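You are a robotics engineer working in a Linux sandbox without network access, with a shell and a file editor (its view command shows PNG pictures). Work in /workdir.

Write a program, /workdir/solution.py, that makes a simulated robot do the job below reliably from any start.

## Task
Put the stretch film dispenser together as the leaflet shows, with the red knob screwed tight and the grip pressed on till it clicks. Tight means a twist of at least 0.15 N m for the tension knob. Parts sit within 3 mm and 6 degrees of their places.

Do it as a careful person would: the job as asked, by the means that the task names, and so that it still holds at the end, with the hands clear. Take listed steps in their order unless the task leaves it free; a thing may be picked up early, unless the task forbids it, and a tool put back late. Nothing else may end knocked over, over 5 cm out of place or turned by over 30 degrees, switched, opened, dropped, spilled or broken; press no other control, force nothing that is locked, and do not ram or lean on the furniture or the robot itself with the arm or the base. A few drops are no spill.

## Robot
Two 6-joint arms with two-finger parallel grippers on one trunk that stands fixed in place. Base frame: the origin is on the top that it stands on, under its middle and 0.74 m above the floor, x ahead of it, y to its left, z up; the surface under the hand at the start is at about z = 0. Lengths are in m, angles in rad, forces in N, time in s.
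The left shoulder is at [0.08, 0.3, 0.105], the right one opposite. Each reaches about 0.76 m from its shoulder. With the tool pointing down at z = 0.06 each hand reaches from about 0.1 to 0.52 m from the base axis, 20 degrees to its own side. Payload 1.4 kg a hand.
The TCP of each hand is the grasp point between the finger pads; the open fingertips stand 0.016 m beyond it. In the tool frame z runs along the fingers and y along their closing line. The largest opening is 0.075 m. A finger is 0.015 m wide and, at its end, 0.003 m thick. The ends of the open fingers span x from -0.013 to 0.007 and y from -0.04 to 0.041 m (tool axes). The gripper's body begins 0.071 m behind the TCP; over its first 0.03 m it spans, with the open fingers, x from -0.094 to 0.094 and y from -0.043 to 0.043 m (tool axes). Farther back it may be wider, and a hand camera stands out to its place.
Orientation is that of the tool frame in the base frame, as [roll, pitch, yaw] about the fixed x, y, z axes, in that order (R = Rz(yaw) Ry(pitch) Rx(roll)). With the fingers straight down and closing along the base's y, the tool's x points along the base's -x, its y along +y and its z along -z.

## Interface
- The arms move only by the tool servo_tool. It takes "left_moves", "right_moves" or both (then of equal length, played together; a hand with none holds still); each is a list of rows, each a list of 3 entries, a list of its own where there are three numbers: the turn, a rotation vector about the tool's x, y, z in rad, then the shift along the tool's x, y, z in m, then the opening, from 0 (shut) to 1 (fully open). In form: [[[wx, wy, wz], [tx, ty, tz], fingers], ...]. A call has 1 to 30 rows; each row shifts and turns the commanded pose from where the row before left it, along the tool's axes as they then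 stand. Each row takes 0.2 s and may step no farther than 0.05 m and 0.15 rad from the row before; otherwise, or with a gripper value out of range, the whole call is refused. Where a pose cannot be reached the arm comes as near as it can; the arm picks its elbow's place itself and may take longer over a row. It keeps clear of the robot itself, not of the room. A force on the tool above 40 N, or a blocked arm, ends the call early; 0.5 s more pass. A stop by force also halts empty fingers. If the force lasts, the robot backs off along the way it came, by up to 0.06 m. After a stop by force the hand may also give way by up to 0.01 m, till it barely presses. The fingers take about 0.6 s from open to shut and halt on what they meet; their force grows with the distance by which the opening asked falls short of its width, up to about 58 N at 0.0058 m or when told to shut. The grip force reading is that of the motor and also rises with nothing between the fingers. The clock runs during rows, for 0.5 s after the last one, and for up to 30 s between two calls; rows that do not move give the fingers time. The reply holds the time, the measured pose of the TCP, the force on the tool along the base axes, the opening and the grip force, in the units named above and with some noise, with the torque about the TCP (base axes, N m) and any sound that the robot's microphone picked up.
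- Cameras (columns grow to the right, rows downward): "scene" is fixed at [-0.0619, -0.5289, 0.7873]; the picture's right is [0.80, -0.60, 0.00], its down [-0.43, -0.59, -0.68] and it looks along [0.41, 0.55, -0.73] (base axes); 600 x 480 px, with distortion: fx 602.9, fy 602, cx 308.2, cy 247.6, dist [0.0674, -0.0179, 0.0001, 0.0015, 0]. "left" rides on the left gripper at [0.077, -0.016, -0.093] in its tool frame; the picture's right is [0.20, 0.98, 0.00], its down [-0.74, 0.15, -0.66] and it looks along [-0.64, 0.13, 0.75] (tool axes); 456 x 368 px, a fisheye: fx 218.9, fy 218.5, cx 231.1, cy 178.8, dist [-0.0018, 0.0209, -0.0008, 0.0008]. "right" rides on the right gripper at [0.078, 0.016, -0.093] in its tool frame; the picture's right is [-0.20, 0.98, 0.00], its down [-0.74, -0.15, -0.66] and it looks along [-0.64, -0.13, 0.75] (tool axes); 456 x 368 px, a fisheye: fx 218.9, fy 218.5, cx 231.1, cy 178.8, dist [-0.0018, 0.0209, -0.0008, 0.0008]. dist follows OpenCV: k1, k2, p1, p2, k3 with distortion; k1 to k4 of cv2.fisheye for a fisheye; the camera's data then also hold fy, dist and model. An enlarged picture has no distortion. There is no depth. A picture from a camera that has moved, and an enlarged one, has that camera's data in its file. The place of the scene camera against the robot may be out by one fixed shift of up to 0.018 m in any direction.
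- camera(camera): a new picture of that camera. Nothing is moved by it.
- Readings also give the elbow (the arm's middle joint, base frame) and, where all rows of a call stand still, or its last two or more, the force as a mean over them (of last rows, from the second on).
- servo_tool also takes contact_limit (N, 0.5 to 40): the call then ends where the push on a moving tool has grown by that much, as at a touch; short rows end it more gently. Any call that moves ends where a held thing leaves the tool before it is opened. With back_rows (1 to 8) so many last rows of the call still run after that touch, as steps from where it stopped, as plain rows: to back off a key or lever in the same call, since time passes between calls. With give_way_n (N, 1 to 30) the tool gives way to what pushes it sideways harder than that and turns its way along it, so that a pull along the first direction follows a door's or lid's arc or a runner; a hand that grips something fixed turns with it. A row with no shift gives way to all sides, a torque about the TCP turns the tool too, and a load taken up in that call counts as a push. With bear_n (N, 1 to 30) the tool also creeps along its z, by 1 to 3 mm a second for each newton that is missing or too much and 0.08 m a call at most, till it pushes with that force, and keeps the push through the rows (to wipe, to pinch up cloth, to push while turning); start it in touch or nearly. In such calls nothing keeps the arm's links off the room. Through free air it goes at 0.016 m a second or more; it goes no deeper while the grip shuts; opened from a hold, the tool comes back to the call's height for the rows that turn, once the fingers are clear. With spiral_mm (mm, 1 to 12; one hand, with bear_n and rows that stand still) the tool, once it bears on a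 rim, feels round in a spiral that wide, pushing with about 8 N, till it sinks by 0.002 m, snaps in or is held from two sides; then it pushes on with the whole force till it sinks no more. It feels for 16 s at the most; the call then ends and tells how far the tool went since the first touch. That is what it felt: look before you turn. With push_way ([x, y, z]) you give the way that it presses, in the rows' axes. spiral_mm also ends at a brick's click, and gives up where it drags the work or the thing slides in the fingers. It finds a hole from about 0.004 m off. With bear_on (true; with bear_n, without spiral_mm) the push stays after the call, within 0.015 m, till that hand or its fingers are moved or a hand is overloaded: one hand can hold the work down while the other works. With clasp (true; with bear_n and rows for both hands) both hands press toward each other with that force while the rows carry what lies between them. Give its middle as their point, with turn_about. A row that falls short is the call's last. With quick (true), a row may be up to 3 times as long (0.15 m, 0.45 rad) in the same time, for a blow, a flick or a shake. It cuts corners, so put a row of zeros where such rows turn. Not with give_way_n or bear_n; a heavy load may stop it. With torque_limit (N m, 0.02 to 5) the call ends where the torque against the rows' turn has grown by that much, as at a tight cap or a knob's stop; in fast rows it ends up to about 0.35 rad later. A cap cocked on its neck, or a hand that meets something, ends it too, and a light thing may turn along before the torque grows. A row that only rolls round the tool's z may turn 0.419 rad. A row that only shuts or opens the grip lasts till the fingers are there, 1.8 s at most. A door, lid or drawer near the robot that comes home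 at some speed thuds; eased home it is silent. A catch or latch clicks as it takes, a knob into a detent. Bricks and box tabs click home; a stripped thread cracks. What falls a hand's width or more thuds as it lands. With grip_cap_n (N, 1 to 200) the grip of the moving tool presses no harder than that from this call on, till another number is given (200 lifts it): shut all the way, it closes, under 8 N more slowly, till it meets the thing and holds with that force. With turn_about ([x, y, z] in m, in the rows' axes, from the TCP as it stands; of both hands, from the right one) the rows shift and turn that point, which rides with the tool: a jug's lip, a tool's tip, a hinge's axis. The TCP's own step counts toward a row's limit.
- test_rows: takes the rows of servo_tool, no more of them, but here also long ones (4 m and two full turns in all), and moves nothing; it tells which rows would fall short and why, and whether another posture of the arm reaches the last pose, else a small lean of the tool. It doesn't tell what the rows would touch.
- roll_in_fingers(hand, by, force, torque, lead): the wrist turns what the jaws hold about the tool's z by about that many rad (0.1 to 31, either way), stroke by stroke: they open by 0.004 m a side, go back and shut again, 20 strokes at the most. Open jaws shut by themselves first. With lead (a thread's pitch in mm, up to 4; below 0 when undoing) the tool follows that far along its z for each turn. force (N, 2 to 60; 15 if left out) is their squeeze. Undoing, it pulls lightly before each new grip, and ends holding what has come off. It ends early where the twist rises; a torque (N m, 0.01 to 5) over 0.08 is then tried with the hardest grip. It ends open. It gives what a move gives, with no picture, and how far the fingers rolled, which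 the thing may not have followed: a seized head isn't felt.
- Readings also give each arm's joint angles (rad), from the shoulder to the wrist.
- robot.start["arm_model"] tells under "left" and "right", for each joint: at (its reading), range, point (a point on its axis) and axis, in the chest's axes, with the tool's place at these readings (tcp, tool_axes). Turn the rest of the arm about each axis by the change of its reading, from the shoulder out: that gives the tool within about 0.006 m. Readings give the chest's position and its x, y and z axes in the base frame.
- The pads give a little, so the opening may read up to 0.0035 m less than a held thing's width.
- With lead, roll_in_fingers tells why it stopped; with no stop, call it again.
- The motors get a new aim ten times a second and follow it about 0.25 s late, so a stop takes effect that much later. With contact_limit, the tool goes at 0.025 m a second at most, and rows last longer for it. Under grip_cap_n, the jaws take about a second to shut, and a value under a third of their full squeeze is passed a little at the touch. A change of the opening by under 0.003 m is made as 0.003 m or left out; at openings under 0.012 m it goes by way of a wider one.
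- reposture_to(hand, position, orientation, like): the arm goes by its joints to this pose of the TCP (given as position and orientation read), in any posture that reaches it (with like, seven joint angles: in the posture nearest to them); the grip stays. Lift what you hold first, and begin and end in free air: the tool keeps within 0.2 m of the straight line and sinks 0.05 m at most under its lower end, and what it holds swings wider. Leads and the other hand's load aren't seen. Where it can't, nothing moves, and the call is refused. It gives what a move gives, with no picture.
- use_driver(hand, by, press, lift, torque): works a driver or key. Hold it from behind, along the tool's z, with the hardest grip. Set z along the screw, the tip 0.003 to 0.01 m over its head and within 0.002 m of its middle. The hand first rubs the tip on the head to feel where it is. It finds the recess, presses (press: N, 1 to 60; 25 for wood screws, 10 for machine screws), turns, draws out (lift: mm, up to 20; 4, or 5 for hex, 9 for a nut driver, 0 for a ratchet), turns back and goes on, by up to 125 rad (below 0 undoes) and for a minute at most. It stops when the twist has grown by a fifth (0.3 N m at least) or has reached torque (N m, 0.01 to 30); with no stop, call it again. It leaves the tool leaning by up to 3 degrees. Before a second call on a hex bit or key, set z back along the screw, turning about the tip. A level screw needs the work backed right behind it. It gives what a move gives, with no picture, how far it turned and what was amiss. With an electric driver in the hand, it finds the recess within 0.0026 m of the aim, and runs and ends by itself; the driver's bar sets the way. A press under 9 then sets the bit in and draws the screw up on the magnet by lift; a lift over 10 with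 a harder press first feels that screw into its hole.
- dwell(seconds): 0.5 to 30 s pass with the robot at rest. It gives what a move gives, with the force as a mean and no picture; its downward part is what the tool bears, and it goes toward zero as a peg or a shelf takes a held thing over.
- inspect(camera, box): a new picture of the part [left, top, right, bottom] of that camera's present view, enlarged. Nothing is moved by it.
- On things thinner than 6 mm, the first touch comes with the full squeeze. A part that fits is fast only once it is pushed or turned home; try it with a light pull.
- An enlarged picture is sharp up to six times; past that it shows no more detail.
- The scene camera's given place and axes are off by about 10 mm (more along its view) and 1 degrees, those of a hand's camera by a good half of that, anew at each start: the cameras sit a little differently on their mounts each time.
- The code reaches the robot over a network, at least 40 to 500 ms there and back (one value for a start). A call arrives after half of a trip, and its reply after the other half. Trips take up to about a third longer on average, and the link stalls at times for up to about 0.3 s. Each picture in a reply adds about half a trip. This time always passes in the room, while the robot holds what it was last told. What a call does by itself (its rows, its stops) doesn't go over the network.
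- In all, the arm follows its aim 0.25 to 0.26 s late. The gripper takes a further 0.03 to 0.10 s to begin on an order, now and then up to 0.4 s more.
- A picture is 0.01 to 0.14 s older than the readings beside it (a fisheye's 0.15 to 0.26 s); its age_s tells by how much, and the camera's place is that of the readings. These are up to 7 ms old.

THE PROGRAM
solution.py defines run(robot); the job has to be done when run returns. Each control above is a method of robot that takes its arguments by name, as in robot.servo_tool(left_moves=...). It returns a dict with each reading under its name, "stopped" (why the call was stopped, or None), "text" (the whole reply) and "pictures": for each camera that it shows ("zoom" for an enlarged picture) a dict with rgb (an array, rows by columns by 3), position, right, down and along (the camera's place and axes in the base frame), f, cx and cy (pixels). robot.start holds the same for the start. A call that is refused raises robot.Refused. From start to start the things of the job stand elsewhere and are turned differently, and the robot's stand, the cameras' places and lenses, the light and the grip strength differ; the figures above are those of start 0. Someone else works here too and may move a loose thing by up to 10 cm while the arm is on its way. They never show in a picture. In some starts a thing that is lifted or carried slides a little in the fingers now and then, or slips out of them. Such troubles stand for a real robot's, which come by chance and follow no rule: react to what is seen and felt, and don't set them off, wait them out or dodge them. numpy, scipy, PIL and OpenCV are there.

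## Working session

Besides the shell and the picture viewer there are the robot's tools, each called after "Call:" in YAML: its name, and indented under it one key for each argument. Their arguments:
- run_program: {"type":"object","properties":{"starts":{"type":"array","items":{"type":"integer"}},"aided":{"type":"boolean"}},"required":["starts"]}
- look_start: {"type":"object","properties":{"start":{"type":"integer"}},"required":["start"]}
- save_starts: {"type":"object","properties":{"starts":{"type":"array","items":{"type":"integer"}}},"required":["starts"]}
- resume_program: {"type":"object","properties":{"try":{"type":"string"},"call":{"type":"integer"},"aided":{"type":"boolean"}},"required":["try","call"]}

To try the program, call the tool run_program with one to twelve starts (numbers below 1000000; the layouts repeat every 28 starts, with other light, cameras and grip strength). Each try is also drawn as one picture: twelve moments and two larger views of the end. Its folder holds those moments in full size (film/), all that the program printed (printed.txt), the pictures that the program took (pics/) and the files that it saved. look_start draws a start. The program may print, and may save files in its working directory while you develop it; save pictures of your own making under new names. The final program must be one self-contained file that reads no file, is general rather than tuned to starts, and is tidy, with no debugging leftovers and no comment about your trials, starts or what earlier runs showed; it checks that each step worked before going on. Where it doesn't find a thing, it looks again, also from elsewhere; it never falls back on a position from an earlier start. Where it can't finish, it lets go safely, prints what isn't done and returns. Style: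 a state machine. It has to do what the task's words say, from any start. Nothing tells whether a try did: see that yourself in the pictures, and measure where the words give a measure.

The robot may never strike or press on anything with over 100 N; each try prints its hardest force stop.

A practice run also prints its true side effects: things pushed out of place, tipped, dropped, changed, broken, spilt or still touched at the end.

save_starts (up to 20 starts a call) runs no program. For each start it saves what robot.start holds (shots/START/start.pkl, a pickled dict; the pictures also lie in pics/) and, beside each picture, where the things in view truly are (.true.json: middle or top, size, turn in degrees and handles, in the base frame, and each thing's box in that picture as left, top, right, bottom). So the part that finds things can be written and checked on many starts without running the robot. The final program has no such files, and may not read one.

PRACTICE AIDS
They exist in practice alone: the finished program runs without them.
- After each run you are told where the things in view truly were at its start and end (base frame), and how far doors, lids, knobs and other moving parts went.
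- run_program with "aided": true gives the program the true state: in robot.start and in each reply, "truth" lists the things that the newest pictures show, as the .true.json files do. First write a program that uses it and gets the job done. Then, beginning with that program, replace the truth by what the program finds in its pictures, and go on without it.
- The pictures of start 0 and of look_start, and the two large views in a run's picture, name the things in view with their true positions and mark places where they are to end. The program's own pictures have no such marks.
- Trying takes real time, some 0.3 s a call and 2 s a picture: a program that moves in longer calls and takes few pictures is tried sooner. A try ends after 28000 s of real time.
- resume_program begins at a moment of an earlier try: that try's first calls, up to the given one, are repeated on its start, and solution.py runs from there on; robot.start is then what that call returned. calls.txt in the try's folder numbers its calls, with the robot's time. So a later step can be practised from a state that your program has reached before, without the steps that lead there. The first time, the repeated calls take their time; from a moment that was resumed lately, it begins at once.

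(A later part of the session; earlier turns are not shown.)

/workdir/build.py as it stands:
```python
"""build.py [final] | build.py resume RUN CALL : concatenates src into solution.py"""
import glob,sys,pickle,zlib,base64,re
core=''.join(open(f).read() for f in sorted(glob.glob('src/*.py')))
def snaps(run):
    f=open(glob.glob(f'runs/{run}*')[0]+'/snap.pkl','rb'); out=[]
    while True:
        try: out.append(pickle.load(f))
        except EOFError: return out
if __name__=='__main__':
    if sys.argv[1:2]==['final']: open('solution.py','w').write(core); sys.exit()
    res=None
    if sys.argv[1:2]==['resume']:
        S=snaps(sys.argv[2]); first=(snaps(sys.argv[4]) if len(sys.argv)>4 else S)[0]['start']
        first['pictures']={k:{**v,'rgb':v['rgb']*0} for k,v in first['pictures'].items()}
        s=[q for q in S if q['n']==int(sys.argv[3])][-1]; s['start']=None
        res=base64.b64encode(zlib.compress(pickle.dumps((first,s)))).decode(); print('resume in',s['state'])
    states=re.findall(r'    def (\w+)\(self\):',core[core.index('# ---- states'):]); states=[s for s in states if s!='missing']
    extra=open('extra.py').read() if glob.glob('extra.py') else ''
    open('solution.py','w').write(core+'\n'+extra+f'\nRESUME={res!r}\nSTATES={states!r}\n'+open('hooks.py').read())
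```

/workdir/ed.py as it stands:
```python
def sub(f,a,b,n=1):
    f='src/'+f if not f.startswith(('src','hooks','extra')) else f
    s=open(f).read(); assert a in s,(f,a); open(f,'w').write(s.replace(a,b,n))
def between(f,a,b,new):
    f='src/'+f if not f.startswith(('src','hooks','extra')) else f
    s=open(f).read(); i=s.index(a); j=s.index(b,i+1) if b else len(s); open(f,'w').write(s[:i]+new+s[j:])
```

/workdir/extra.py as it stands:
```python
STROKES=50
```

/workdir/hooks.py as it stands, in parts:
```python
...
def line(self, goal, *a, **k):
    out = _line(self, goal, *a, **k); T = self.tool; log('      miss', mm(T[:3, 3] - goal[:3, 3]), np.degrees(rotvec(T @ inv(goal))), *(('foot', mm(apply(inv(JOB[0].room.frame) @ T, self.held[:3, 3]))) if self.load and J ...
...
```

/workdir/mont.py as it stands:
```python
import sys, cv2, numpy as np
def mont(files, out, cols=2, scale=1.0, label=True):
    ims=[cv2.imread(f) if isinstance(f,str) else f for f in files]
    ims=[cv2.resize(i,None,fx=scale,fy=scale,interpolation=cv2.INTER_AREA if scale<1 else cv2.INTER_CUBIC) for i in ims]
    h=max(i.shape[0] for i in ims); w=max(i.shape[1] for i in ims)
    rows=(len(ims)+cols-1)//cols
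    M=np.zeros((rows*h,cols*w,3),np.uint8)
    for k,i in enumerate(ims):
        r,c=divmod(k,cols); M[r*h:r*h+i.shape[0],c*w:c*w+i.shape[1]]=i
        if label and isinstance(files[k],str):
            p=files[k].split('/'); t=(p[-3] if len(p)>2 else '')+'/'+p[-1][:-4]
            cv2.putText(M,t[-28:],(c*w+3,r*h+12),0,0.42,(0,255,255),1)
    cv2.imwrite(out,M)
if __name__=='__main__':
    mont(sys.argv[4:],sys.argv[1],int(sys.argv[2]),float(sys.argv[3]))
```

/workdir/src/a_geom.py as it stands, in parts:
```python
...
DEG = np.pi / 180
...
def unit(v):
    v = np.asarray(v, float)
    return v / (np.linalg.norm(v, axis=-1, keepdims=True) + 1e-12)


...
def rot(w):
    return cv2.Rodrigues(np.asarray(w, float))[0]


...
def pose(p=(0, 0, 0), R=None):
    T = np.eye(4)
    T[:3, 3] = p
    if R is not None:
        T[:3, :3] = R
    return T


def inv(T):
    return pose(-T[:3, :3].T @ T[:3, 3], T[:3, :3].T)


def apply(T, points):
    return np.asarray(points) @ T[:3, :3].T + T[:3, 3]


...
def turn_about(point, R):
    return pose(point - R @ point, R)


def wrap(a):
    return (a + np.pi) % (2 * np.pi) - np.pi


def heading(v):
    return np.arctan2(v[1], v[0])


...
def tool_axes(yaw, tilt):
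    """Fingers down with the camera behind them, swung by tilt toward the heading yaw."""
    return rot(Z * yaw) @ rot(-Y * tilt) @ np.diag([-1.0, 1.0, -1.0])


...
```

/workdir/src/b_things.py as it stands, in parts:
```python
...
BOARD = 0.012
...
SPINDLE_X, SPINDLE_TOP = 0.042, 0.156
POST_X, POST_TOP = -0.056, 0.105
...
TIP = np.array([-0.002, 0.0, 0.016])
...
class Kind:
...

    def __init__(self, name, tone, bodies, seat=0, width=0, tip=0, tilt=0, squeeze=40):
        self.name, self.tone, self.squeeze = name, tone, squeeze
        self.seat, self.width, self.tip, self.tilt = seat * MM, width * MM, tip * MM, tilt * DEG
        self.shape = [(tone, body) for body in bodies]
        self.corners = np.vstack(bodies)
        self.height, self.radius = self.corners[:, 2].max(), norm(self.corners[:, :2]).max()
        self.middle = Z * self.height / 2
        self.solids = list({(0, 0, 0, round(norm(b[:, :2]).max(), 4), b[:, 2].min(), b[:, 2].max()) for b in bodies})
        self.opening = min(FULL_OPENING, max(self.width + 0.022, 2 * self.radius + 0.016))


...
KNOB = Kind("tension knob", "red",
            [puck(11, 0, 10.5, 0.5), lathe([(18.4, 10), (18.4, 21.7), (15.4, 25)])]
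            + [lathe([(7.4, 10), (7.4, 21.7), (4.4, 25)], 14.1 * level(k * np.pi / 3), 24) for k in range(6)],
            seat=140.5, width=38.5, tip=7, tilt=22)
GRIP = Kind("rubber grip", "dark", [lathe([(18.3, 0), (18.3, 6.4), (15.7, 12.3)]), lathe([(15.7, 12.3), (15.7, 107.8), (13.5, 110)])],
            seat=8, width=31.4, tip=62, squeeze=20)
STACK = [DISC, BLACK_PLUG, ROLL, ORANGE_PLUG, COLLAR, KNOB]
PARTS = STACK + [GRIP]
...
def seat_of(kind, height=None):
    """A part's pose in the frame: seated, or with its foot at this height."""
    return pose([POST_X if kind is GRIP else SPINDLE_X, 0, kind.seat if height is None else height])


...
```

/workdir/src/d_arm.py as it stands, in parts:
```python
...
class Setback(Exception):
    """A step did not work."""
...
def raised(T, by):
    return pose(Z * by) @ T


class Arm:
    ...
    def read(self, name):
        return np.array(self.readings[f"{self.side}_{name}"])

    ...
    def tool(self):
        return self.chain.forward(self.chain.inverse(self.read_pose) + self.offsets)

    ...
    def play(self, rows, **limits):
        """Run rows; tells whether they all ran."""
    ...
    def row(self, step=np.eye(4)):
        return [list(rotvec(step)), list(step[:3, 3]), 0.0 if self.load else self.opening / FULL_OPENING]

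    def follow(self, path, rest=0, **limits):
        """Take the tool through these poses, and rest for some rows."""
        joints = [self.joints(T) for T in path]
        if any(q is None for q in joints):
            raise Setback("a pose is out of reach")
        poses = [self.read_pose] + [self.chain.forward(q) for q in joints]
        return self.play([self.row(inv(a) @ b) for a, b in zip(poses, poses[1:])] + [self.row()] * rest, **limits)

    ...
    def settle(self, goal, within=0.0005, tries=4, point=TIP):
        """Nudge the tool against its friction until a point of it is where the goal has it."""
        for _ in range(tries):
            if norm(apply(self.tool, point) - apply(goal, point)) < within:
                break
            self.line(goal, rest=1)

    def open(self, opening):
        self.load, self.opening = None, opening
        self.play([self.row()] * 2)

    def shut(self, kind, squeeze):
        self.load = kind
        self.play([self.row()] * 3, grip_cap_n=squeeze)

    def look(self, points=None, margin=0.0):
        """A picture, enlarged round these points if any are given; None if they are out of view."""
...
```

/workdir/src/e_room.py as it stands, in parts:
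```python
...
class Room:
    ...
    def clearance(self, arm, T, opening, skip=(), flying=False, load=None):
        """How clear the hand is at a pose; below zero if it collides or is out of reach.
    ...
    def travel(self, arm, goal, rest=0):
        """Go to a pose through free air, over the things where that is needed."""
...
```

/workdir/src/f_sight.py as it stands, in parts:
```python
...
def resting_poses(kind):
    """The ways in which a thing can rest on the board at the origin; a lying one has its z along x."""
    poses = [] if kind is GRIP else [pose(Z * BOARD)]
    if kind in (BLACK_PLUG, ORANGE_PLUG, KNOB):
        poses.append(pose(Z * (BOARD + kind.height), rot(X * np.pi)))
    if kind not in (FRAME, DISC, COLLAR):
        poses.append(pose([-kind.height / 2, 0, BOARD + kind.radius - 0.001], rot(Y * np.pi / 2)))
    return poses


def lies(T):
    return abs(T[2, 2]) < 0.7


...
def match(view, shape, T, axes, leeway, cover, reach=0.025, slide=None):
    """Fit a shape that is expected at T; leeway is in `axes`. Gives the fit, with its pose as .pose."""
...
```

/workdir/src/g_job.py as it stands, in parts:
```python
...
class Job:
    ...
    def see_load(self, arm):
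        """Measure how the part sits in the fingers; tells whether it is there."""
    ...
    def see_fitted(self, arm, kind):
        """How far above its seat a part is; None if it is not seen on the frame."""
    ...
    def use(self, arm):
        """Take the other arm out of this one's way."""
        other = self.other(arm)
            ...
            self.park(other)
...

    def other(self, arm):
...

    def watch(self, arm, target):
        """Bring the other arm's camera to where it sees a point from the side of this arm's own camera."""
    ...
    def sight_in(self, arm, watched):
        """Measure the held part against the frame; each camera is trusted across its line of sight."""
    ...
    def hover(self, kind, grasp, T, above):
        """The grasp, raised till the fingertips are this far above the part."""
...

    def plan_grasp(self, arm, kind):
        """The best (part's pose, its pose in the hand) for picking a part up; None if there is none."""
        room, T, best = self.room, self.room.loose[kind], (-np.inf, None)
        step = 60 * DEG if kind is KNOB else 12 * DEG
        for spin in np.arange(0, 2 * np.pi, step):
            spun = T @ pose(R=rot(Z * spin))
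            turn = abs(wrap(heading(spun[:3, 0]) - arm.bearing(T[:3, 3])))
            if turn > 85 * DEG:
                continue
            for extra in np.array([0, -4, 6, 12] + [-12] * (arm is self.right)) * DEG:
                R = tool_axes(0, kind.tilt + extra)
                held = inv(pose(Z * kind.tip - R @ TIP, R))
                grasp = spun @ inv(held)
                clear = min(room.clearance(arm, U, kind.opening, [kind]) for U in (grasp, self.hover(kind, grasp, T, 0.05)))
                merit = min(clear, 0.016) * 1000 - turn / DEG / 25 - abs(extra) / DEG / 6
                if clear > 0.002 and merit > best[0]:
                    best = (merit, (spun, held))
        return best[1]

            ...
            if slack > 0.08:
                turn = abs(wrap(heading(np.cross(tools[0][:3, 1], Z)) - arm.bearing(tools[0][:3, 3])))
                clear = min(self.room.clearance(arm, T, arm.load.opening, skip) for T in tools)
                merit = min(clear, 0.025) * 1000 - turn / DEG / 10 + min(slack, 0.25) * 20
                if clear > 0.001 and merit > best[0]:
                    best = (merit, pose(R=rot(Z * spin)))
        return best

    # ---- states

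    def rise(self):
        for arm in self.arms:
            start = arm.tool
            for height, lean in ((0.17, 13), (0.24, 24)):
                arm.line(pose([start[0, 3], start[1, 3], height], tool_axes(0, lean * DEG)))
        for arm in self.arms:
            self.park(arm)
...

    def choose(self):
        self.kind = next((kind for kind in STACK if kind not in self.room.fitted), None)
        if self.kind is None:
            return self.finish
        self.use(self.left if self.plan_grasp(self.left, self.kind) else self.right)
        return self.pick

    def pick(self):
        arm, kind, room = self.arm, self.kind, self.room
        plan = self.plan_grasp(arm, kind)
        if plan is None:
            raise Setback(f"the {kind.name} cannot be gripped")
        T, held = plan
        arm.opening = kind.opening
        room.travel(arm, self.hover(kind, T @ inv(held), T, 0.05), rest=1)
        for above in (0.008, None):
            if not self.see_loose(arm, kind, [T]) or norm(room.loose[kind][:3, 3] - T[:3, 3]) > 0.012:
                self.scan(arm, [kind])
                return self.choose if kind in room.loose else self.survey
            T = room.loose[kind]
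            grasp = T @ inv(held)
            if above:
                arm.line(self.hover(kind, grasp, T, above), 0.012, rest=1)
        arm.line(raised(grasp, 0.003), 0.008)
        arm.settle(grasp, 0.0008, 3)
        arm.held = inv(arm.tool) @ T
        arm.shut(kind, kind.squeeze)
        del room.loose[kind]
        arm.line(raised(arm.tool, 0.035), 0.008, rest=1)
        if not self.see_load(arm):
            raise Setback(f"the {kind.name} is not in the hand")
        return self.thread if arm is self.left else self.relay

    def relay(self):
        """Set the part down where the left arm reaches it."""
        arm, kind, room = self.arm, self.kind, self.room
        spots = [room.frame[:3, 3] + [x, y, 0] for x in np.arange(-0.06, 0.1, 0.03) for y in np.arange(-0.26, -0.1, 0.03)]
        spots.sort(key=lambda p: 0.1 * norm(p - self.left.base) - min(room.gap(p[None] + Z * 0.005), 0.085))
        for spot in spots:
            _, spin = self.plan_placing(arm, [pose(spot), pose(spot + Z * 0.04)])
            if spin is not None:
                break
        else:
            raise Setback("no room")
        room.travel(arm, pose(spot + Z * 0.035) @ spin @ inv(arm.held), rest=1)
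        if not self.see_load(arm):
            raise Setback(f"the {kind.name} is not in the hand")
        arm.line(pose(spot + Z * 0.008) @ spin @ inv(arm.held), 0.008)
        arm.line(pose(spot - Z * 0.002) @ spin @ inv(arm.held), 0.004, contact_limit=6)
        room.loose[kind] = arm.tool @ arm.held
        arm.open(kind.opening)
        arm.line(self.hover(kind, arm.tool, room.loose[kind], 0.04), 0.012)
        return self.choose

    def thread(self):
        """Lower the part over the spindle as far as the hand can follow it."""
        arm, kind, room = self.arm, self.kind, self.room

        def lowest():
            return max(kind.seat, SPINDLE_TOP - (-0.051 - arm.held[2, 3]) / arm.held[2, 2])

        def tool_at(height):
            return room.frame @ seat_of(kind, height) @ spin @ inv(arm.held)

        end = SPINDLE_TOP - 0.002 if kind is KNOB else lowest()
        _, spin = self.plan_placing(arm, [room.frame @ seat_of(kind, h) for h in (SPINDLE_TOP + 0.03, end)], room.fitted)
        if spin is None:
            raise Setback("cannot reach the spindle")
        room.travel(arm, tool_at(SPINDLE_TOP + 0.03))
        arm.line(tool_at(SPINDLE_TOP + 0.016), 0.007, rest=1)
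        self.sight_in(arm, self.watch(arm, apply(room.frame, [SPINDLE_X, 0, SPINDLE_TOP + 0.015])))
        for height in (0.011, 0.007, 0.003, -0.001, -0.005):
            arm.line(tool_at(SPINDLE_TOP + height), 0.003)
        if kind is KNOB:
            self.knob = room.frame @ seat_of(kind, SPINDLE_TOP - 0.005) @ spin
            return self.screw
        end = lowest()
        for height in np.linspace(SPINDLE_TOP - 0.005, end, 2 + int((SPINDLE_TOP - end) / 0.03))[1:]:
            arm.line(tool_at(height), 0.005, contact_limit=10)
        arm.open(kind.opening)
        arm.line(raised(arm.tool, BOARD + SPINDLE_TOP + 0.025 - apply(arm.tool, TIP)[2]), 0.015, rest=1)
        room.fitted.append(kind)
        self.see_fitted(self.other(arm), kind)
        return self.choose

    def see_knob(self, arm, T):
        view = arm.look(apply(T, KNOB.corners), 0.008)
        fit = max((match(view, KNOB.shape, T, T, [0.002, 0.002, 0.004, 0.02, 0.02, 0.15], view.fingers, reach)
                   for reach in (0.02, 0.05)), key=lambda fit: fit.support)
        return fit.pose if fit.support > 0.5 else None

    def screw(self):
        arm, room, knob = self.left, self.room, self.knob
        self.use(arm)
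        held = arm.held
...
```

```bash
cd /workdir
python3 - <<'EOF'
from ed import *
between('g_job.py','    def see_knob','    def finish','''    def see_knob(self, arm, T):
        """The pose of the knob, which sits on the spindle near T; None if it is not seen."""
        view = arm.look(apply(T, KNOB.corners), 0.008)
        shape = [("steel", body) for _, body in KNOB.shape]
        fit = max((match(view, shape, U, U, [0.002, 0.002, 0.003, 0.015, 0.015, 0.15], view.fingers, reach)
                   for U in (T @ pose(R=rot(Z * turn * DEG)) for turn in (0, -20, 20)) for reach in (0.015, 0.035)),
                  key=lambda fit: fit.support)
        return fit.pose if fit.support > 0.55 else None

    def screw(self):
        arm, room, knob = self.left, self.room, self.knob
        self.use(arm)
        held = arm.held

        def tool_at(angle, up=0.0):
            return pose(knob[:3, 3] + Z * up, rot(Z * angle) @ knob[:3, :3]) @ inv(held)

        def sweep(a, b, up=0.0, **limits):
            steps = np.linspace(0, 1, int(abs(b - a) / 0.13) + 2)[1:]
            return arm.follow([tool_at(a + (b - a) * t, up * t) for t in steps], **limits)

        arm.line(tool_at(0, -0.003), 0.003)
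        arm.line(tool_at(0, -0.006), 0.003)
        self.see_knob(arm, arm.tool @ held)
        knob = pose([*knob[:2, 3], (arm.tool @ held)[2, 3]], knob[:3, :3])
        last = -60 * DEG
        sweep(0, last, torque_limit=0.3)
        for stroke in range(STROKES):
            arm.open(0.056)
            sweep(last, last + 120 * DEG, rest=1)
            seen = self.see_knob(arm, tool_at(last + 120 * DEG) @ held)
            if seen is not None:
                knob = pose(seen[:3, 3], knob[:3, :3])
            arm.line(tool_at(last + 120 * DEG))
            arm.shut(KNOB, 40)
            if not sweep(last + 120 * DEG, last, -0.0005, torque_limit=0.3):
                break
        self.see_knob(arm, arm.tool @ held)
        return self.probe

    def probe(self):
        arm = self.left
        for k in range(14):
            T = arm.tool
            arm.line(turn_about(apply(T, arm.held[:3, 3]), rot(-Z * 3 * DEG)) @ T, rest=2)
            self.see_knob(arm, arm.tool @ arm.held)
        arm.open(0.056)
        arm.line(raised(arm.tool, 0.04))
        return None

''')
EOF
python3 build.py resume 010 293 009
```

```text
resume in screw
```

Call:
resume_program:
  try: "runs/010_start4"
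  call: 293
  aided: true

```text
start 4: the program ran to its end; ended at 792 s after 150 calls; force stops 0; side effects: none; picture: runs/011_start4/film.png
truly, at the start (base frame, m): brake disc middle [0.405, 0.035, 0.017], turned -71.0 degrees; black core plug middle [0.325, 0.35, 0.026], turned -90.0 degrees; stretch film roll middle [0.443, 0.316, 0.062], turned 26.0 degrees; orange core plug middle [0.449, -0.182, 0.027], turned -132.0 degrees; thrust collar middle [0.339, 0.014, 0.017], turned -127.0 degrees; tension knob middle [0.42, -0.331, 0.025], turned -180.0 degrees; rubber grip middle [0.312, -0.291, 0.029], turned 15.0 degrees; dispenser frame middle [0.325, 0.115, 0.09], turned -180.0 degrees; orange t-shirt middle [0.597, -0.347, 0.04], its own corners (two of the hem, then the upper outer ends) [[0.553, -0.354, 0.006], [0.598, -0.355, 0.005], [0.652, -0.425, 0.005], [0.584, -0.237, 0.005]], the middle of its top edge [0.644, -0.332, 0.006], 19% lying open; white clothes tub middle [0.599, -0.34, 0.038], turned -90.0 degrees; grey work board middle [0.325, 0.05, 0.009], turned -90.0 degrees; leaflet middle [0.599, 0.08, 0.133], turned -90.0 degrees; bundle of card pads middle [0.606, 0.57, 0.014], turned -87.0 degrees
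truly, at the end (base frame, m): black core plug middle [0.367, 0.115, 0.042], turned -130.0 degrees; stretch film roll middle [0.367, 0.115, 0.085], turned -13.0 degrees; orange core plug middle [0.367, 0.115, 0.129], turned -68.0 degrees; thrust collar middle [0.368, 0.115, 0.148], turned -137.0 degrees; tension knob middle [0.367, 0.114, 0.165], turned 170.0 degrees; rubber grip middle [0.309, -0.28, 0.029], turned 103.0 degrees; dispenser frame middle [0.325, 0.115, 0.09], turned 179.0 degrees; grey work board middle [0.325, 0.05, 0.009], turned -90.0 degrees; leaflet middle [0.599, 0.08, 0.133], turned -90.0 degrees; orange t-shirt middle [0.597, -0.347, 0.04], its own corners (two of the hem, then the upper outer ends) [[0.553, -0.354, 0.006], [0.598, -0.355, 0.005], [0.652, -0.425, 0.005], [0.584, -0.237, 0.005]], the middle of its top edge [0.644, -0.332, 0.006], 19% lying open; white clothes tub middle [0.599, -0.34, 0.038], turned -90.0 degrees
```

```bash
cd /workdir && grep "see_knob" runs/011_start4/log.txt | cut -c1-130 | awk 'NR%2==1 || NR>18'; grep "torque_limit" runs/011_start4/log.txt | cut -c1-260 | tail -4;  sed -n '/== probe/,$p' runs/011_start4/log.txt | grep "^ #" | cut -c1-150
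```

```text
297_see_knob ok 0.83 n137  [ 40.3   0.1 148.9] [-0.2  0.4] dyaw 1 [0.367, 0.115, 0.173] -121.0 0 frame [0.325, 0.115, 0.09] -180.0
307_see_knob ok 0.84 n189  [ 39.4  -0.3 147.8] [-0.2  0.1] dyaw -1 [0.367, 0.115, 0.172] 59.0 0 frame [0.325, 0.115, 0.09] -180.0 
319_see_knob ok 0.85 n192  [ 39.   -0.4 146.9] [-0.2 -0. ] dyaw -1 [0.367, 0.115, 0.171] 179.0 0 frame [0.325, 0.115, 0.09] 180.0 
331_see_knob ok 0.82 n185  [ 39.   -0.4 146.3] [-0.2  0. ] dyaw 0 [0.367, 0.115, 0.171] -60.0 0 frame [0.325, 0.115, 0.09] 180.0 0
343_see_knob ok 0.86 n195  [ 39.1  -0.4 145.5] [-0.2 -0.1] dyaw 0 [0.367, 0.115, 0.17] 60.0 0 frame [0.325, 0.115, 0.09] 180.0 0
355_see_knob ok 0.83 n190  [ 39.2  -0.3 144.5] [-0.2  0. ] dyaw 1 [0.367, 0.115, 0.169] -179.0 0 frame [0.325, 0.115, 0.09] 180.0 
367_see_knob ok 0.87 n195  [ 39.   -0.6 143.5] [-0.1 -0. ] dyaw 3 [0.367, 0.115, 0.168] -58.0 0 frame [0.325, 0.115, 0.09] 180.0 0
379_see_knob ok 0.88 n200  [ 38.8  -0.7 142.9] [-0.1 -0.1] dyaw 5 [0.367, 0.115, 0.167] 64.0 0 frame [0.325, 0.115, 0.09] 180.0 0
391_see_knob ok 0.91 n201  [ 39.1  -0.4 142.1] [-0.  -0.1] dyaw 8 [0.367, 0.115, 0.166] -173.0 0 frame [0.325, 0.115, 0.09] 180.0 
403_see_knob ok 0.90 n204  [ 38.9  -0.5 141.3] [-0.  -0.1] dyaw 10 [0.367, 0.115, 0.166] -51.0 0 frame [0.325, 0.115, 0.09] 180.0 
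409_see_knob ok 0.82 n183  [ 39.   -1.  140.9] [-0.1 -0.2] dyaw 30 [0.367, 0.114, 0.165] -151.0 0 frame [0.325, 0.114, 0.09] 180.0
413_see_knob ok 0.83 n111  [ 39.   -0.4 141. ] [ 0.1 -0.1] dyaw 30 [0.367, 0.114, 0.165] -157.0 0 frame [0.325, 0.114, 0.09] 180.0
415_see_knob ok 0.84 n113  [ 39.1  -0.  141.2] [ 0.1 -0.1] dyaw -29 [0.367, 0.114, 0.165] -157.0 0 frame [0.325, 0.114, 0.09] 180.
417_see_knob ok 0.85 n114  [ 39.5   0.  141.1] [ 0.1 -0.1] dyaw 30 [0.367, 0.114, 0.165] -160.0 0 frame [0.325, 0.114, 0.09] 180.0
419_see_knob ok 0.85 n115  [ 39.4   0.  141.4] [-0.   0.1] dyaw -29 [0.367, 0.114, 0.165] -162.0 0 frame [0.325, 0.115, 0.09] 180.
421_see_knob ok 0.85 n117  [ 39.4   0.4 141.6] [0.  0.2] dyaw -29 [0.367, 0.115, 0.165] -165.0 0 frame [0.325, 0.115, 0.09] 180.0 
423_see_knob ok 0.85 n117  [ 39.2   0.2 141.3] [0. 0.] dyaw -28 [0.367, 0.115, 0.165] -167.0 0 frame [0.325, 0.115, 0.09] 179.0 0
425_see_knob ok 0.85 n116  [ 39.3   0.6 141.5] [0.2 0.3] dyaw -29 [0.367, 0.115, 0.165] -170.0 0 frame [0.325, 0.115, 0.09] 179.0 
427_see_knob ok 0.84 n114  [ 39.1   0.2 141.2] [0.1 0.1] dyaw -29 [0.367, 0.114, 0.165] -173.0 0 frame [0.325, 0.115, 0.09] 179.0 
429_see_knob ok 0.87 n118  [ 39.1   0.7 141.6] [0.2 0.3] dyaw -28 [0.367, 0.115, 0.165] -175.0 0 frame [0.325, 0.115, 0.09] 179.0 
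431_see_knob ok 0.85 n115  [ 39.3   0.3 141.4] [0.2 0.2] dyaw -28 [0.367, 0.115, 0.165] -178.0 0 frame [0.325, 0.115, 0.09] 179.0 
433_see_knob ok 0.87 n118  [ 39.5   0.4 141.5] [0.2 0.3] dyaw -29 [0.367, 0.115, 0.165] 180.0 0 frame [0.325, 0.115, 0.09] 179.0 0
435_see_knob ok 0.88 n121  [ 39.4   0.9 141.8] [0.2 0.4] dyaw -28 [0.367, 0.115, 0.166] 177.0 0 frame [0.325, 0.115, 0.09] 179.0 0
437_see_knob ok 0.87 n119  [ 39.3   0.9 141.6] [0.2 0.5] dyaw -28 [0.367, 0.116, 0.166] 175.0 0 frame [0.325, 0.116, 0.09] 179.0 0
439_see_knob ok 0.85 n116  [ 39.5   1.3 141.6] [0.2 0.6] dyaw 32 [0.367, 0.116, 0.166] 173.0 1 frame [0.325, 0.116, 0.09] 179.0 1
441_see_knob ok 0.84 n116  [ 39.6   1.8 141.9] [0.2 0.8] dyaw 32 [0.367, 0.116, 0.166] 170.0 1 frame [0.325, 0.116, 0.091] 179.0 1
 #394 719.8s l sweep<screw n17 {'torque_limit': 0.3} [369.  120.8 174.7] F [-1.9, 1.5, 0.0] Tz 0.02 w 0.0415 33.4  
 #400 733.1s l sweep<screw n17 {'torque_limit': 0.3} [368.4 120.7 174.8] F [-2.2, 1.3, 0.3] Tz 0.04 w 0.0413 35.8  
 #406 747.7s l sweep<screw n17 {'torque_limit': 0.3} [368.9 126.4 173.5] F [1.4, -1.2, -0.3] Tz 0.34 w 0.0367 33.1  
 #412 758.1s l sweep<screw n17 {'torque_limit': 0.3} [362.6 112.3 173.7] F [-2.2, 1.4, -0.3] Tz -0.05 w 0.0367 37.0 stopped in row 3 (left hand): the torque grew by the amount asked; the commanded pose is now the measured one ['stopped in row 3 (left hand): th
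 #414 760.4s l line<line n3  [362.8 112.7 173.8] F [0.2, -1.3, 0.9] Tz 0.19 w 0.0367 38.0  
 #416 762.7s l line<line n3  [362.9 113.  173.8] F [1.3, -3.0, 1.2] Tz 0.27 w 0.0367 38.1  
 #418 764.8s l line<line n3  [362.8 113.4 173.8] F [0.3, -2.4, 0.8] Tz 0.35 w 0.0367 38.0  
 #420 767.0s l line<line n3  [362.7 114.1 173.7] F [0.3, -2.0, 2.0] Tz 0.42 w 0.0367 38.2  
 #422 769.4s l line<line n3  [362.5 114.2 173.6] F [1.0, -1.4, 0.3] Tz 0.45 w 0.0367 37.8  
 #424 771.6s l line<line n3  [362.4 114.7 173.8] F [0.5, -2.6, 1.0] Tz 0.5 w 0.0367 37.9  
 #426 773.6s l line<line n3  [362.4 114.4 173.7] F [0.8, -2.9, 0.6] Tz 0.58 w 0.0367 38.2  
 #428 775.7s l line<line n3  [362.3 115.  173.8] F [-0.7, -2.0, 0.4] Tz 0.68 w 0.0367 37.9  
 #430 777.9s l line<line n3  [362.4 115.1 173.7] F [-0.9, -2.6, 0.6] Tz 0.73 w 0.0367 38.5  
 #432 780.0s l line<line n3  [362.4 115.5 173.8] F [-0.2, -2.8, -0.1] Tz 0.75 w 0.0367 38.2  
 #434 782.4s l line<line n3  [362.5 116.  173.9] F [-1.0, -2.2, 0.3] Tz 0.82 w 0.0367 38.0  
 #436 784.6s l line<line n3  [362.6 116.5 174. ] F [-1.8, -2.7, 0.8] Tz 0.93 w 0.0367 38.7  
 #438 786.8s l line<line n3  [362.5 117.3 174. ] F [-0.9, -3.5, 0.1] Tz 0.95 w 0.0367 38.7  
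 #440 789.0s l line<line n3  [362.6 118.  174.2] F [-2.9, -1.8, 0.1] Tz 1.09 w 0.0367 38.8  
 #442 791.1s l open<probe n2  [363.9 119.3 173.6] F [0.4, -0.4, -0.2] Tz 0.07 w 0.0556 0.1  
 #443 792.4s l line<line n3  [362.6 119.9 213.5] F [-3.3, 2.5, -2.6] Tz 0.05 w 0.0556 0.2  
```

```bash
cd /workdir
python3 - <<'EOF'
from ed import *
between('g_job.py','    def plan_grasp','    # ---- states','''    def grasps(self, arm, kind):
        """Free ways to grip a loose part, best first, as (its pose, its pose in the hand)."""
        room, T, options, found = self.room, self.room.loose[kind], [], []
        bearing = arm.bearing(T[:3, 3])
        if lies(T):
            point = apply(T, Z * kind.tip)
            for yaw in (heading(T[:3, 2]), heading(-T[:3, 2])):
                for tilt in np.array([0, -10, 10, -20, 20, -30, 32, 44]) * DEG:
                    R = tool_axes(yaw, tilt)
                    tip = point + R[:, 2] * (point[2] - BOARD - 0.004 - 0.006 * abs(tilt)) / np.cos(tilt)
                    options.append((T, pose(tip - R @ TIP, R), abs(tilt) / DEG / 10))
        else:
            for spin in np.arange(0, 360, 60 if kind is KNOB else 12) * DEG:
                spun = T @ pose(R=rot(Z * spin))
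                turn = abs(wrap(heading(spun[:3, 0]) - bearing)) / DEG
                for extra in [0, -4, 6, 12] + [-12] * (arm is self.right) if turn < 85 else []:
                    R = tool_axes(0, kind.tilt + extra * DEG)
                    options.append((spun, spun @ pose(Z * kind.tip - R @ TIP, R), turn / 25 + abs(extra) / 6))
        for spun, grasp, awkward in options:
            clear = min(room.clearance(arm, U, kind.opening, [kind]) for U in (grasp, self.hover(kind, grasp, T, 0.05)))
            if clear > 0.003:
                found.append((min(clear, 0.016) * 1000 - awkward, spun, inv(grasp) @ spun))
        return [option[1:] for option in sorted(found, key=lambda option: -option[0])]

    def plan_placing(self, arm, kind, held, poses, skip=()):
        """The best spin about the vertical for these poses of a held part; None if there is none."""
        best = (-np.inf, None)
        for spin in np.arange(0, 360, 8) * DEG:
            tools = [turn_about(T[:3, 3], rot(Z * spin)) @ T @ inv(held) for T in poses]
            slack = min(arm.slack(T) for T in tools)
            if slack > 0.1:
                turn = abs(wrap(heading(np.cross(tools[0][:3, 1], Z)) - arm.bearing(tools[0][:3, 3])))
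                clear = min(self.room.clearance(arm, T, kind.opening, skip) for T in tools)
                merit = min(clear, 0.025) * 1000 - turn / DEG / 10 + min(slack, 0.25) * 20
                if clear > 0.003 and merit > best[0]:
                    best = (merit, pose(R=rot(Z * spin)))
        return best[1]

    def plan_fitting(self, arm, kind, held):
        """The spin with which a part so held can go over its rod; None if there is none."""
        heights = (kind.rod_top + 0.03, max(kind.seat, kind.rod_top - 0.05))
        return self.plan_placing(arm, kind, held, [self.room.frame @ seat_of(kind, h) for h in heights], self.room.fitted)

    def plan(self, kind):
        """The arm and grasp for a loose part: one with which it can be fitted, or else any."""
        fitter = self.right if kind is GRIP else self.left
        for T, held in self.grasps(fitter, kind)[:12]:
            if self.plan_fitting(fitter, kind, held) is not None:
                return fitter, T, held, True
        for arm in (self.right, self.left):
            for T, held in self.grasps(arm, kind):
                return arm, T, held, False
        raise Setback(f"the {kind.name} cannot be gripped where it is")

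''')
sub('b_things.py','tilt=0, squeeze=40):','tilt=0, squeeze=40, rod=(SPINDLE_X, SPINDLE_TOP)):')
sub('b_things.py',"        self.shape = [(tone","        self.rod_x, self.rod_top = rod\n        self.shape = [(tone")
sub('b_things.py',"tip=62, squeeze=20)","tip=62, squeeze=25, rod=(POST_X, POST_TOP))")
sub('b_things.py',"POST_X if kind is GRIP else SPINDLE_X","kind.rod_x")
between('g_job.py','    def choose','        arm.opening = kind.opening','''    def choose(self):
        self.kind = next((kind for kind in PARTS if kind not in self.room.fitted), None)
        return self.pick if self.kind else self.finish

    def pick(self):
        kind, room = self.kind, self.room
        arm, T, held, direct = self.plan(kind)
        self.use(arm)
''')
sub('g_job.py','return self.thread if arm is self.left else self.relay','return self.thread if direct else self.relay')
sub('g_job.py','_, spin = self.plan_placing(arm, [pose(spot), pose(spot + Z * 0.04)])','spin = self.plan_placing(arm, kind, arm.held, [pose(spot), pose(spot + Z * 0.04)])')
between('g_job.py','    def thread','    def see_knob','''    def thread(self):
        """Lower the part over its rod as far as the hand can follow it."""
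        arm, kind, room = self.arm, self.kind, self.room
        top, spin = kind.rod_top, self.plan_fitting(arm, kind, arm.held)
        if spin is None:
            return self.relay

        def tool_at(height):
            return room.frame @ seat_of(kind, height) @ spin @ inv(arm.held)

        room.travel(arm, tool_at(top + 0.03))
        arm.line(tool_at(top + 0.016), 0.007, rest=1)
        self.sight_in(arm, self.watch(arm, apply(room.frame, [kind.rod_x, 0, top + 0.015])))
        for height in (0.011, 0.007, 0.003, -0.001, -0.005):
            arm.line(tool_at(top + height), 0.003)
        if kind is KNOB:
            self.knob = room.frame @ seat_of(kind, top - 0.005) @ spin
            return self.screw
        end = top - 0.02
        while end > kind.seat and room.clearance(arm, tool_at(end - 0.002), kind.opening, room.fitted) > 0.007:
            end -= 0.002
        for height in np.linspace(top - 0.005, max(end, kind.seat), 2 + int((top - end) / 0.03))[1:]:
            arm.line(tool_at(height), 0.005, contact_limit=10)
        arm.open(kind.opening)
        room.fitted.append(kind)
        if kind is GRIP:
            arm.line(pose(-0.06 * unit(arm.tool[:3, 2] * [1, 1, 0]) + Z * 0.02) @ arm.tool, 0.012, rest=1)
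        else:
            arm.line(raised(arm.tool, BOARD + top + 0.025 - apply(arm.tool, TIP)[2]), 0.015, rest=1)
        self.see_fitted(self.other(arm), kind)
        return self.press if kind is GRIP else self.choose

    def press(self):
        """Take the rubber grip by its top and push it down till it clicks."""
        room, arm = self.room, self.left
        self.use(arm)
        R = tool_axes(0, 14 * DEG)
        held = inv(pose(Z * 0.085 - R @ TIP, R))
        seat = room.frame @ seat_of(GRIP, GRIP.seat + 0.008)
        spin = self.plan_placing(arm, GRIP, held, [seat, raised(seat, 0.05)], [GRIP])
        grasp = seat @ spin @ inv(held)
        arm.opening = GRIP.opening
        room.travel(arm, raised(grasp, 0.05), rest=1)
        self.see_fitted(arm, GRIP)
        arm.line(grasp, 0.008)
        arm.settle(grasp, 0.001, 2)
        arm.held = held
        arm.shut(GRIP, 50)
        for force in (8, 15, 22, 30):
            arm.play([arm.row()] * 10, bear_n=force)
            self.see_load(arm)
        arm.line(raised(arm.tool, 0.005))
        arm.open(GRIP.opening)
        arm.line(raised(arm.tool, 0.05), rest=1)
        self.see_fitted(arm, GRIP)
        return self.choose

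''')
between('g_job.py','    def screw','    def finish','''    def screw(self):
        """Turn the knob clockwise, stroke by stroke, till it is tight."""
        arm, room, knob = self.left, self.room, self.knob
        self.use(arm)
        held = arm.held

        def tool_at(angle, up=0.0):
            return pose(knob[:3, 3] + Z * up, rot(Z * angle) @ knob[:3, :3]) @ inv(held)

        def angle_now():
            return heading((inv(knob) @ arm.tool @ held)[:3, 0])

        def sweep(goal, up=0.0, **limits):
            start = angle_now()
            steps = np.linspace(0, 1, int(abs(goal - start) / 0.13) + 2)[1:]
            return arm.follow([tool_at(start + (goal - start) * t, up * t) for t in steps], **limits)

        def tighten():
            """Go on in small steps while the twist grows; tells whether it got to be tight."""
            for step in range(14):
                if angle_now() < last - 4 * DEG:
                    break
                sweep(angle_now() - 3 * DEG, rest=2)
                if arm.read("ft_torque")[2] > 0.5:
                    return True
                if step > 3 and arm.read("ft_torque")[2] < 0.15:
                    break
            return False

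        arm.line(tool_at(0, -0.003), 0.003)
        arm.line(tool_at(0, -0.006), 0.003)
        knob = pose([*knob[:2, 3], (arm.tool @ held)[2, 3]], knob[:3, :3])
        angles = np.arange(-130, 131, 2) * DEG
        free = angles[[arm.slack(tool_at(a)) > 0.07 for a in angles]]
        span = (120 if np.ptp(free) > 123 * DEG else 60) * DEG
        last = (free.max() + free.min() - span) / 2
        for stroke in range(60):
            if (not sweep(last, -0.0005, torque_limit=0.3) or arm.read("ft_torque")[2] > 0.25) and tighten():
                break
            turned = angle_now()
            arm.open(0.056)
            sweep(last + span, rest=1)
            seen = self.see_knob(arm, pose(knob[:3, 3], rot(Z * turned) @ knob[:3, :3]))
            if seen is not None:
                turned, knob = heading((inv(knob) @ seen)[:3, 0]), pose(seen[:3, 3], knob[:3, :3])
            sweep(last + span + 5 * DEG - (last + span + 5 * DEG - turned) % (60 * DEG))
            arm.shut(KNOB, 40)
        arm.open(0.056)
        self.see_knob(arm, arm.tool @ held)
        arm.line(raised(arm.tool, 0.035))
        room.fitted.append(KNOB)
        return self.choose

''')
sub('f_sight.py',"poses.append(pose([-kind.height / 2, 0, BOARD + kind.radius - 0.001], rot(Y * np.pi / 2)))","poses.append(pose([-kind.height / 2, 0, BOARD + kind.radius], rot(Y * (np.pi / 2 + 0.025 * (kind is GRIP)))))")
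EOF
python3 build.py resume 010 293 009
```

```text
resume in screw
```

Call:
resume_program:
  try: "runs/010_start4"
  call: 293
  aided: true

```text
start 4: the program ran to its end; ended at 1251 s after 435 calls; force stops 0; side effects: none; picture: runs/012_start4/film.png
truly, at the start (base frame, m): brake disc middle [0.405, 0.035, 0.017], turned -71.0 degrees; black core plug middle [0.325, 0.35, 0.026], turned -90.0 degrees; stretch film roll middle [0.443, 0.316, 0.062], turned 26.0 degrees; orange core plug middle [0.449, -0.182, 0.027], turned -132.0 degrees; thrust collar middle [0.339, 0.014, 0.017], turned -127.0 degrees; tension knob middle [0.42, -0.331, 0.025], turned -180.0 degrees; rubber grip middle [0.312, -0.291, 0.029], turned 15.0 degrees; dispenser frame middle [0.325, 0.115, 0.09], turned -180.0 degrees; orange t-shirt middle [0.597, -0.347, 0.04], its own corners (two of the hem, then the upper outer ends) [[0.553, -0.354, 0.006], [0.598, -0.355, 0.005], [0.652, -0.425, 0.005], [0.584, -0.237, 0.005]], the middle of its top edge [0.644, -0.332, 0.006], 19% lying open; white clothes tub middle [0.599, -0.34, 0.038], turned -90.0 degrees; grey work board middle [0.325, 0.05, 0.009], turned -90.0 degrees; leaflet middle [0.599, 0.08, 0.133], turned -90.0 degrees; bundle of card pads middle [0.606, 0.57, 0.014], turned -87.0 degrees
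truly, at the end (base frame, m): black core plug middle [0.368, 0.115, 0.042], turned -130.0 degrees; stretch film roll middle [0.368, 0.115, 0.085], turned -13.0 degrees; orange core plug middle [0.368, 0.115, 0.129], turned -68.0 degrees; thrust collar middle [0.369, 0.114, 0.148], turned -137.0 degrees; tension knob middle [0.368, 0.114, 0.165], turned -168.0 degrees; rubber grip middle [0.263, -0.001, 0.028], turned -145.0 degrees; dispenser frame middle [0.326, 0.115, 0.09], turned 179.0 degrees; orange t-shirt middle [0.597, -0.347, 0.04], its own corners (two of the hem, then the upper outer ends) [[0.553, -0.354, 0.006], [0.598, -0.355, 0.005], [0.652, -0.425, 0.005], [0.584, -0.237, 0.005]], the middle of its top edge [0.644, -0.332, 0.006], 19% lying open; white clothes tub middle [0.599, -0.34, 0.038], turned -90.0 degrees; grey work board middle [0.325, 0.05, 0.009], turned -90.0 degrees; bundle of card pads middle [0.606, 0.57, 0.014], turned -87.0 degrees
```

```bash
cd /workdir && wc -l src/*.py hooks.py dev.py build.py && ls runs
```

```text
   98 src/a_geom.py
  111 src/b_things.py
  196 src/c_vision.py
  168 src/d_arm.py
  106 src/e_room.py
  127 src/f_sight.py
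  456 src/g_job.py
  108 hooks.py
   26 dev.py
   19 build.py
 1415 total
001_start0
004_start0
005_start0
006_start0
006_start4
006_start8
007_start13
007_start4
008_start4
009_start4
010_start4
011_start4
012_start4
```

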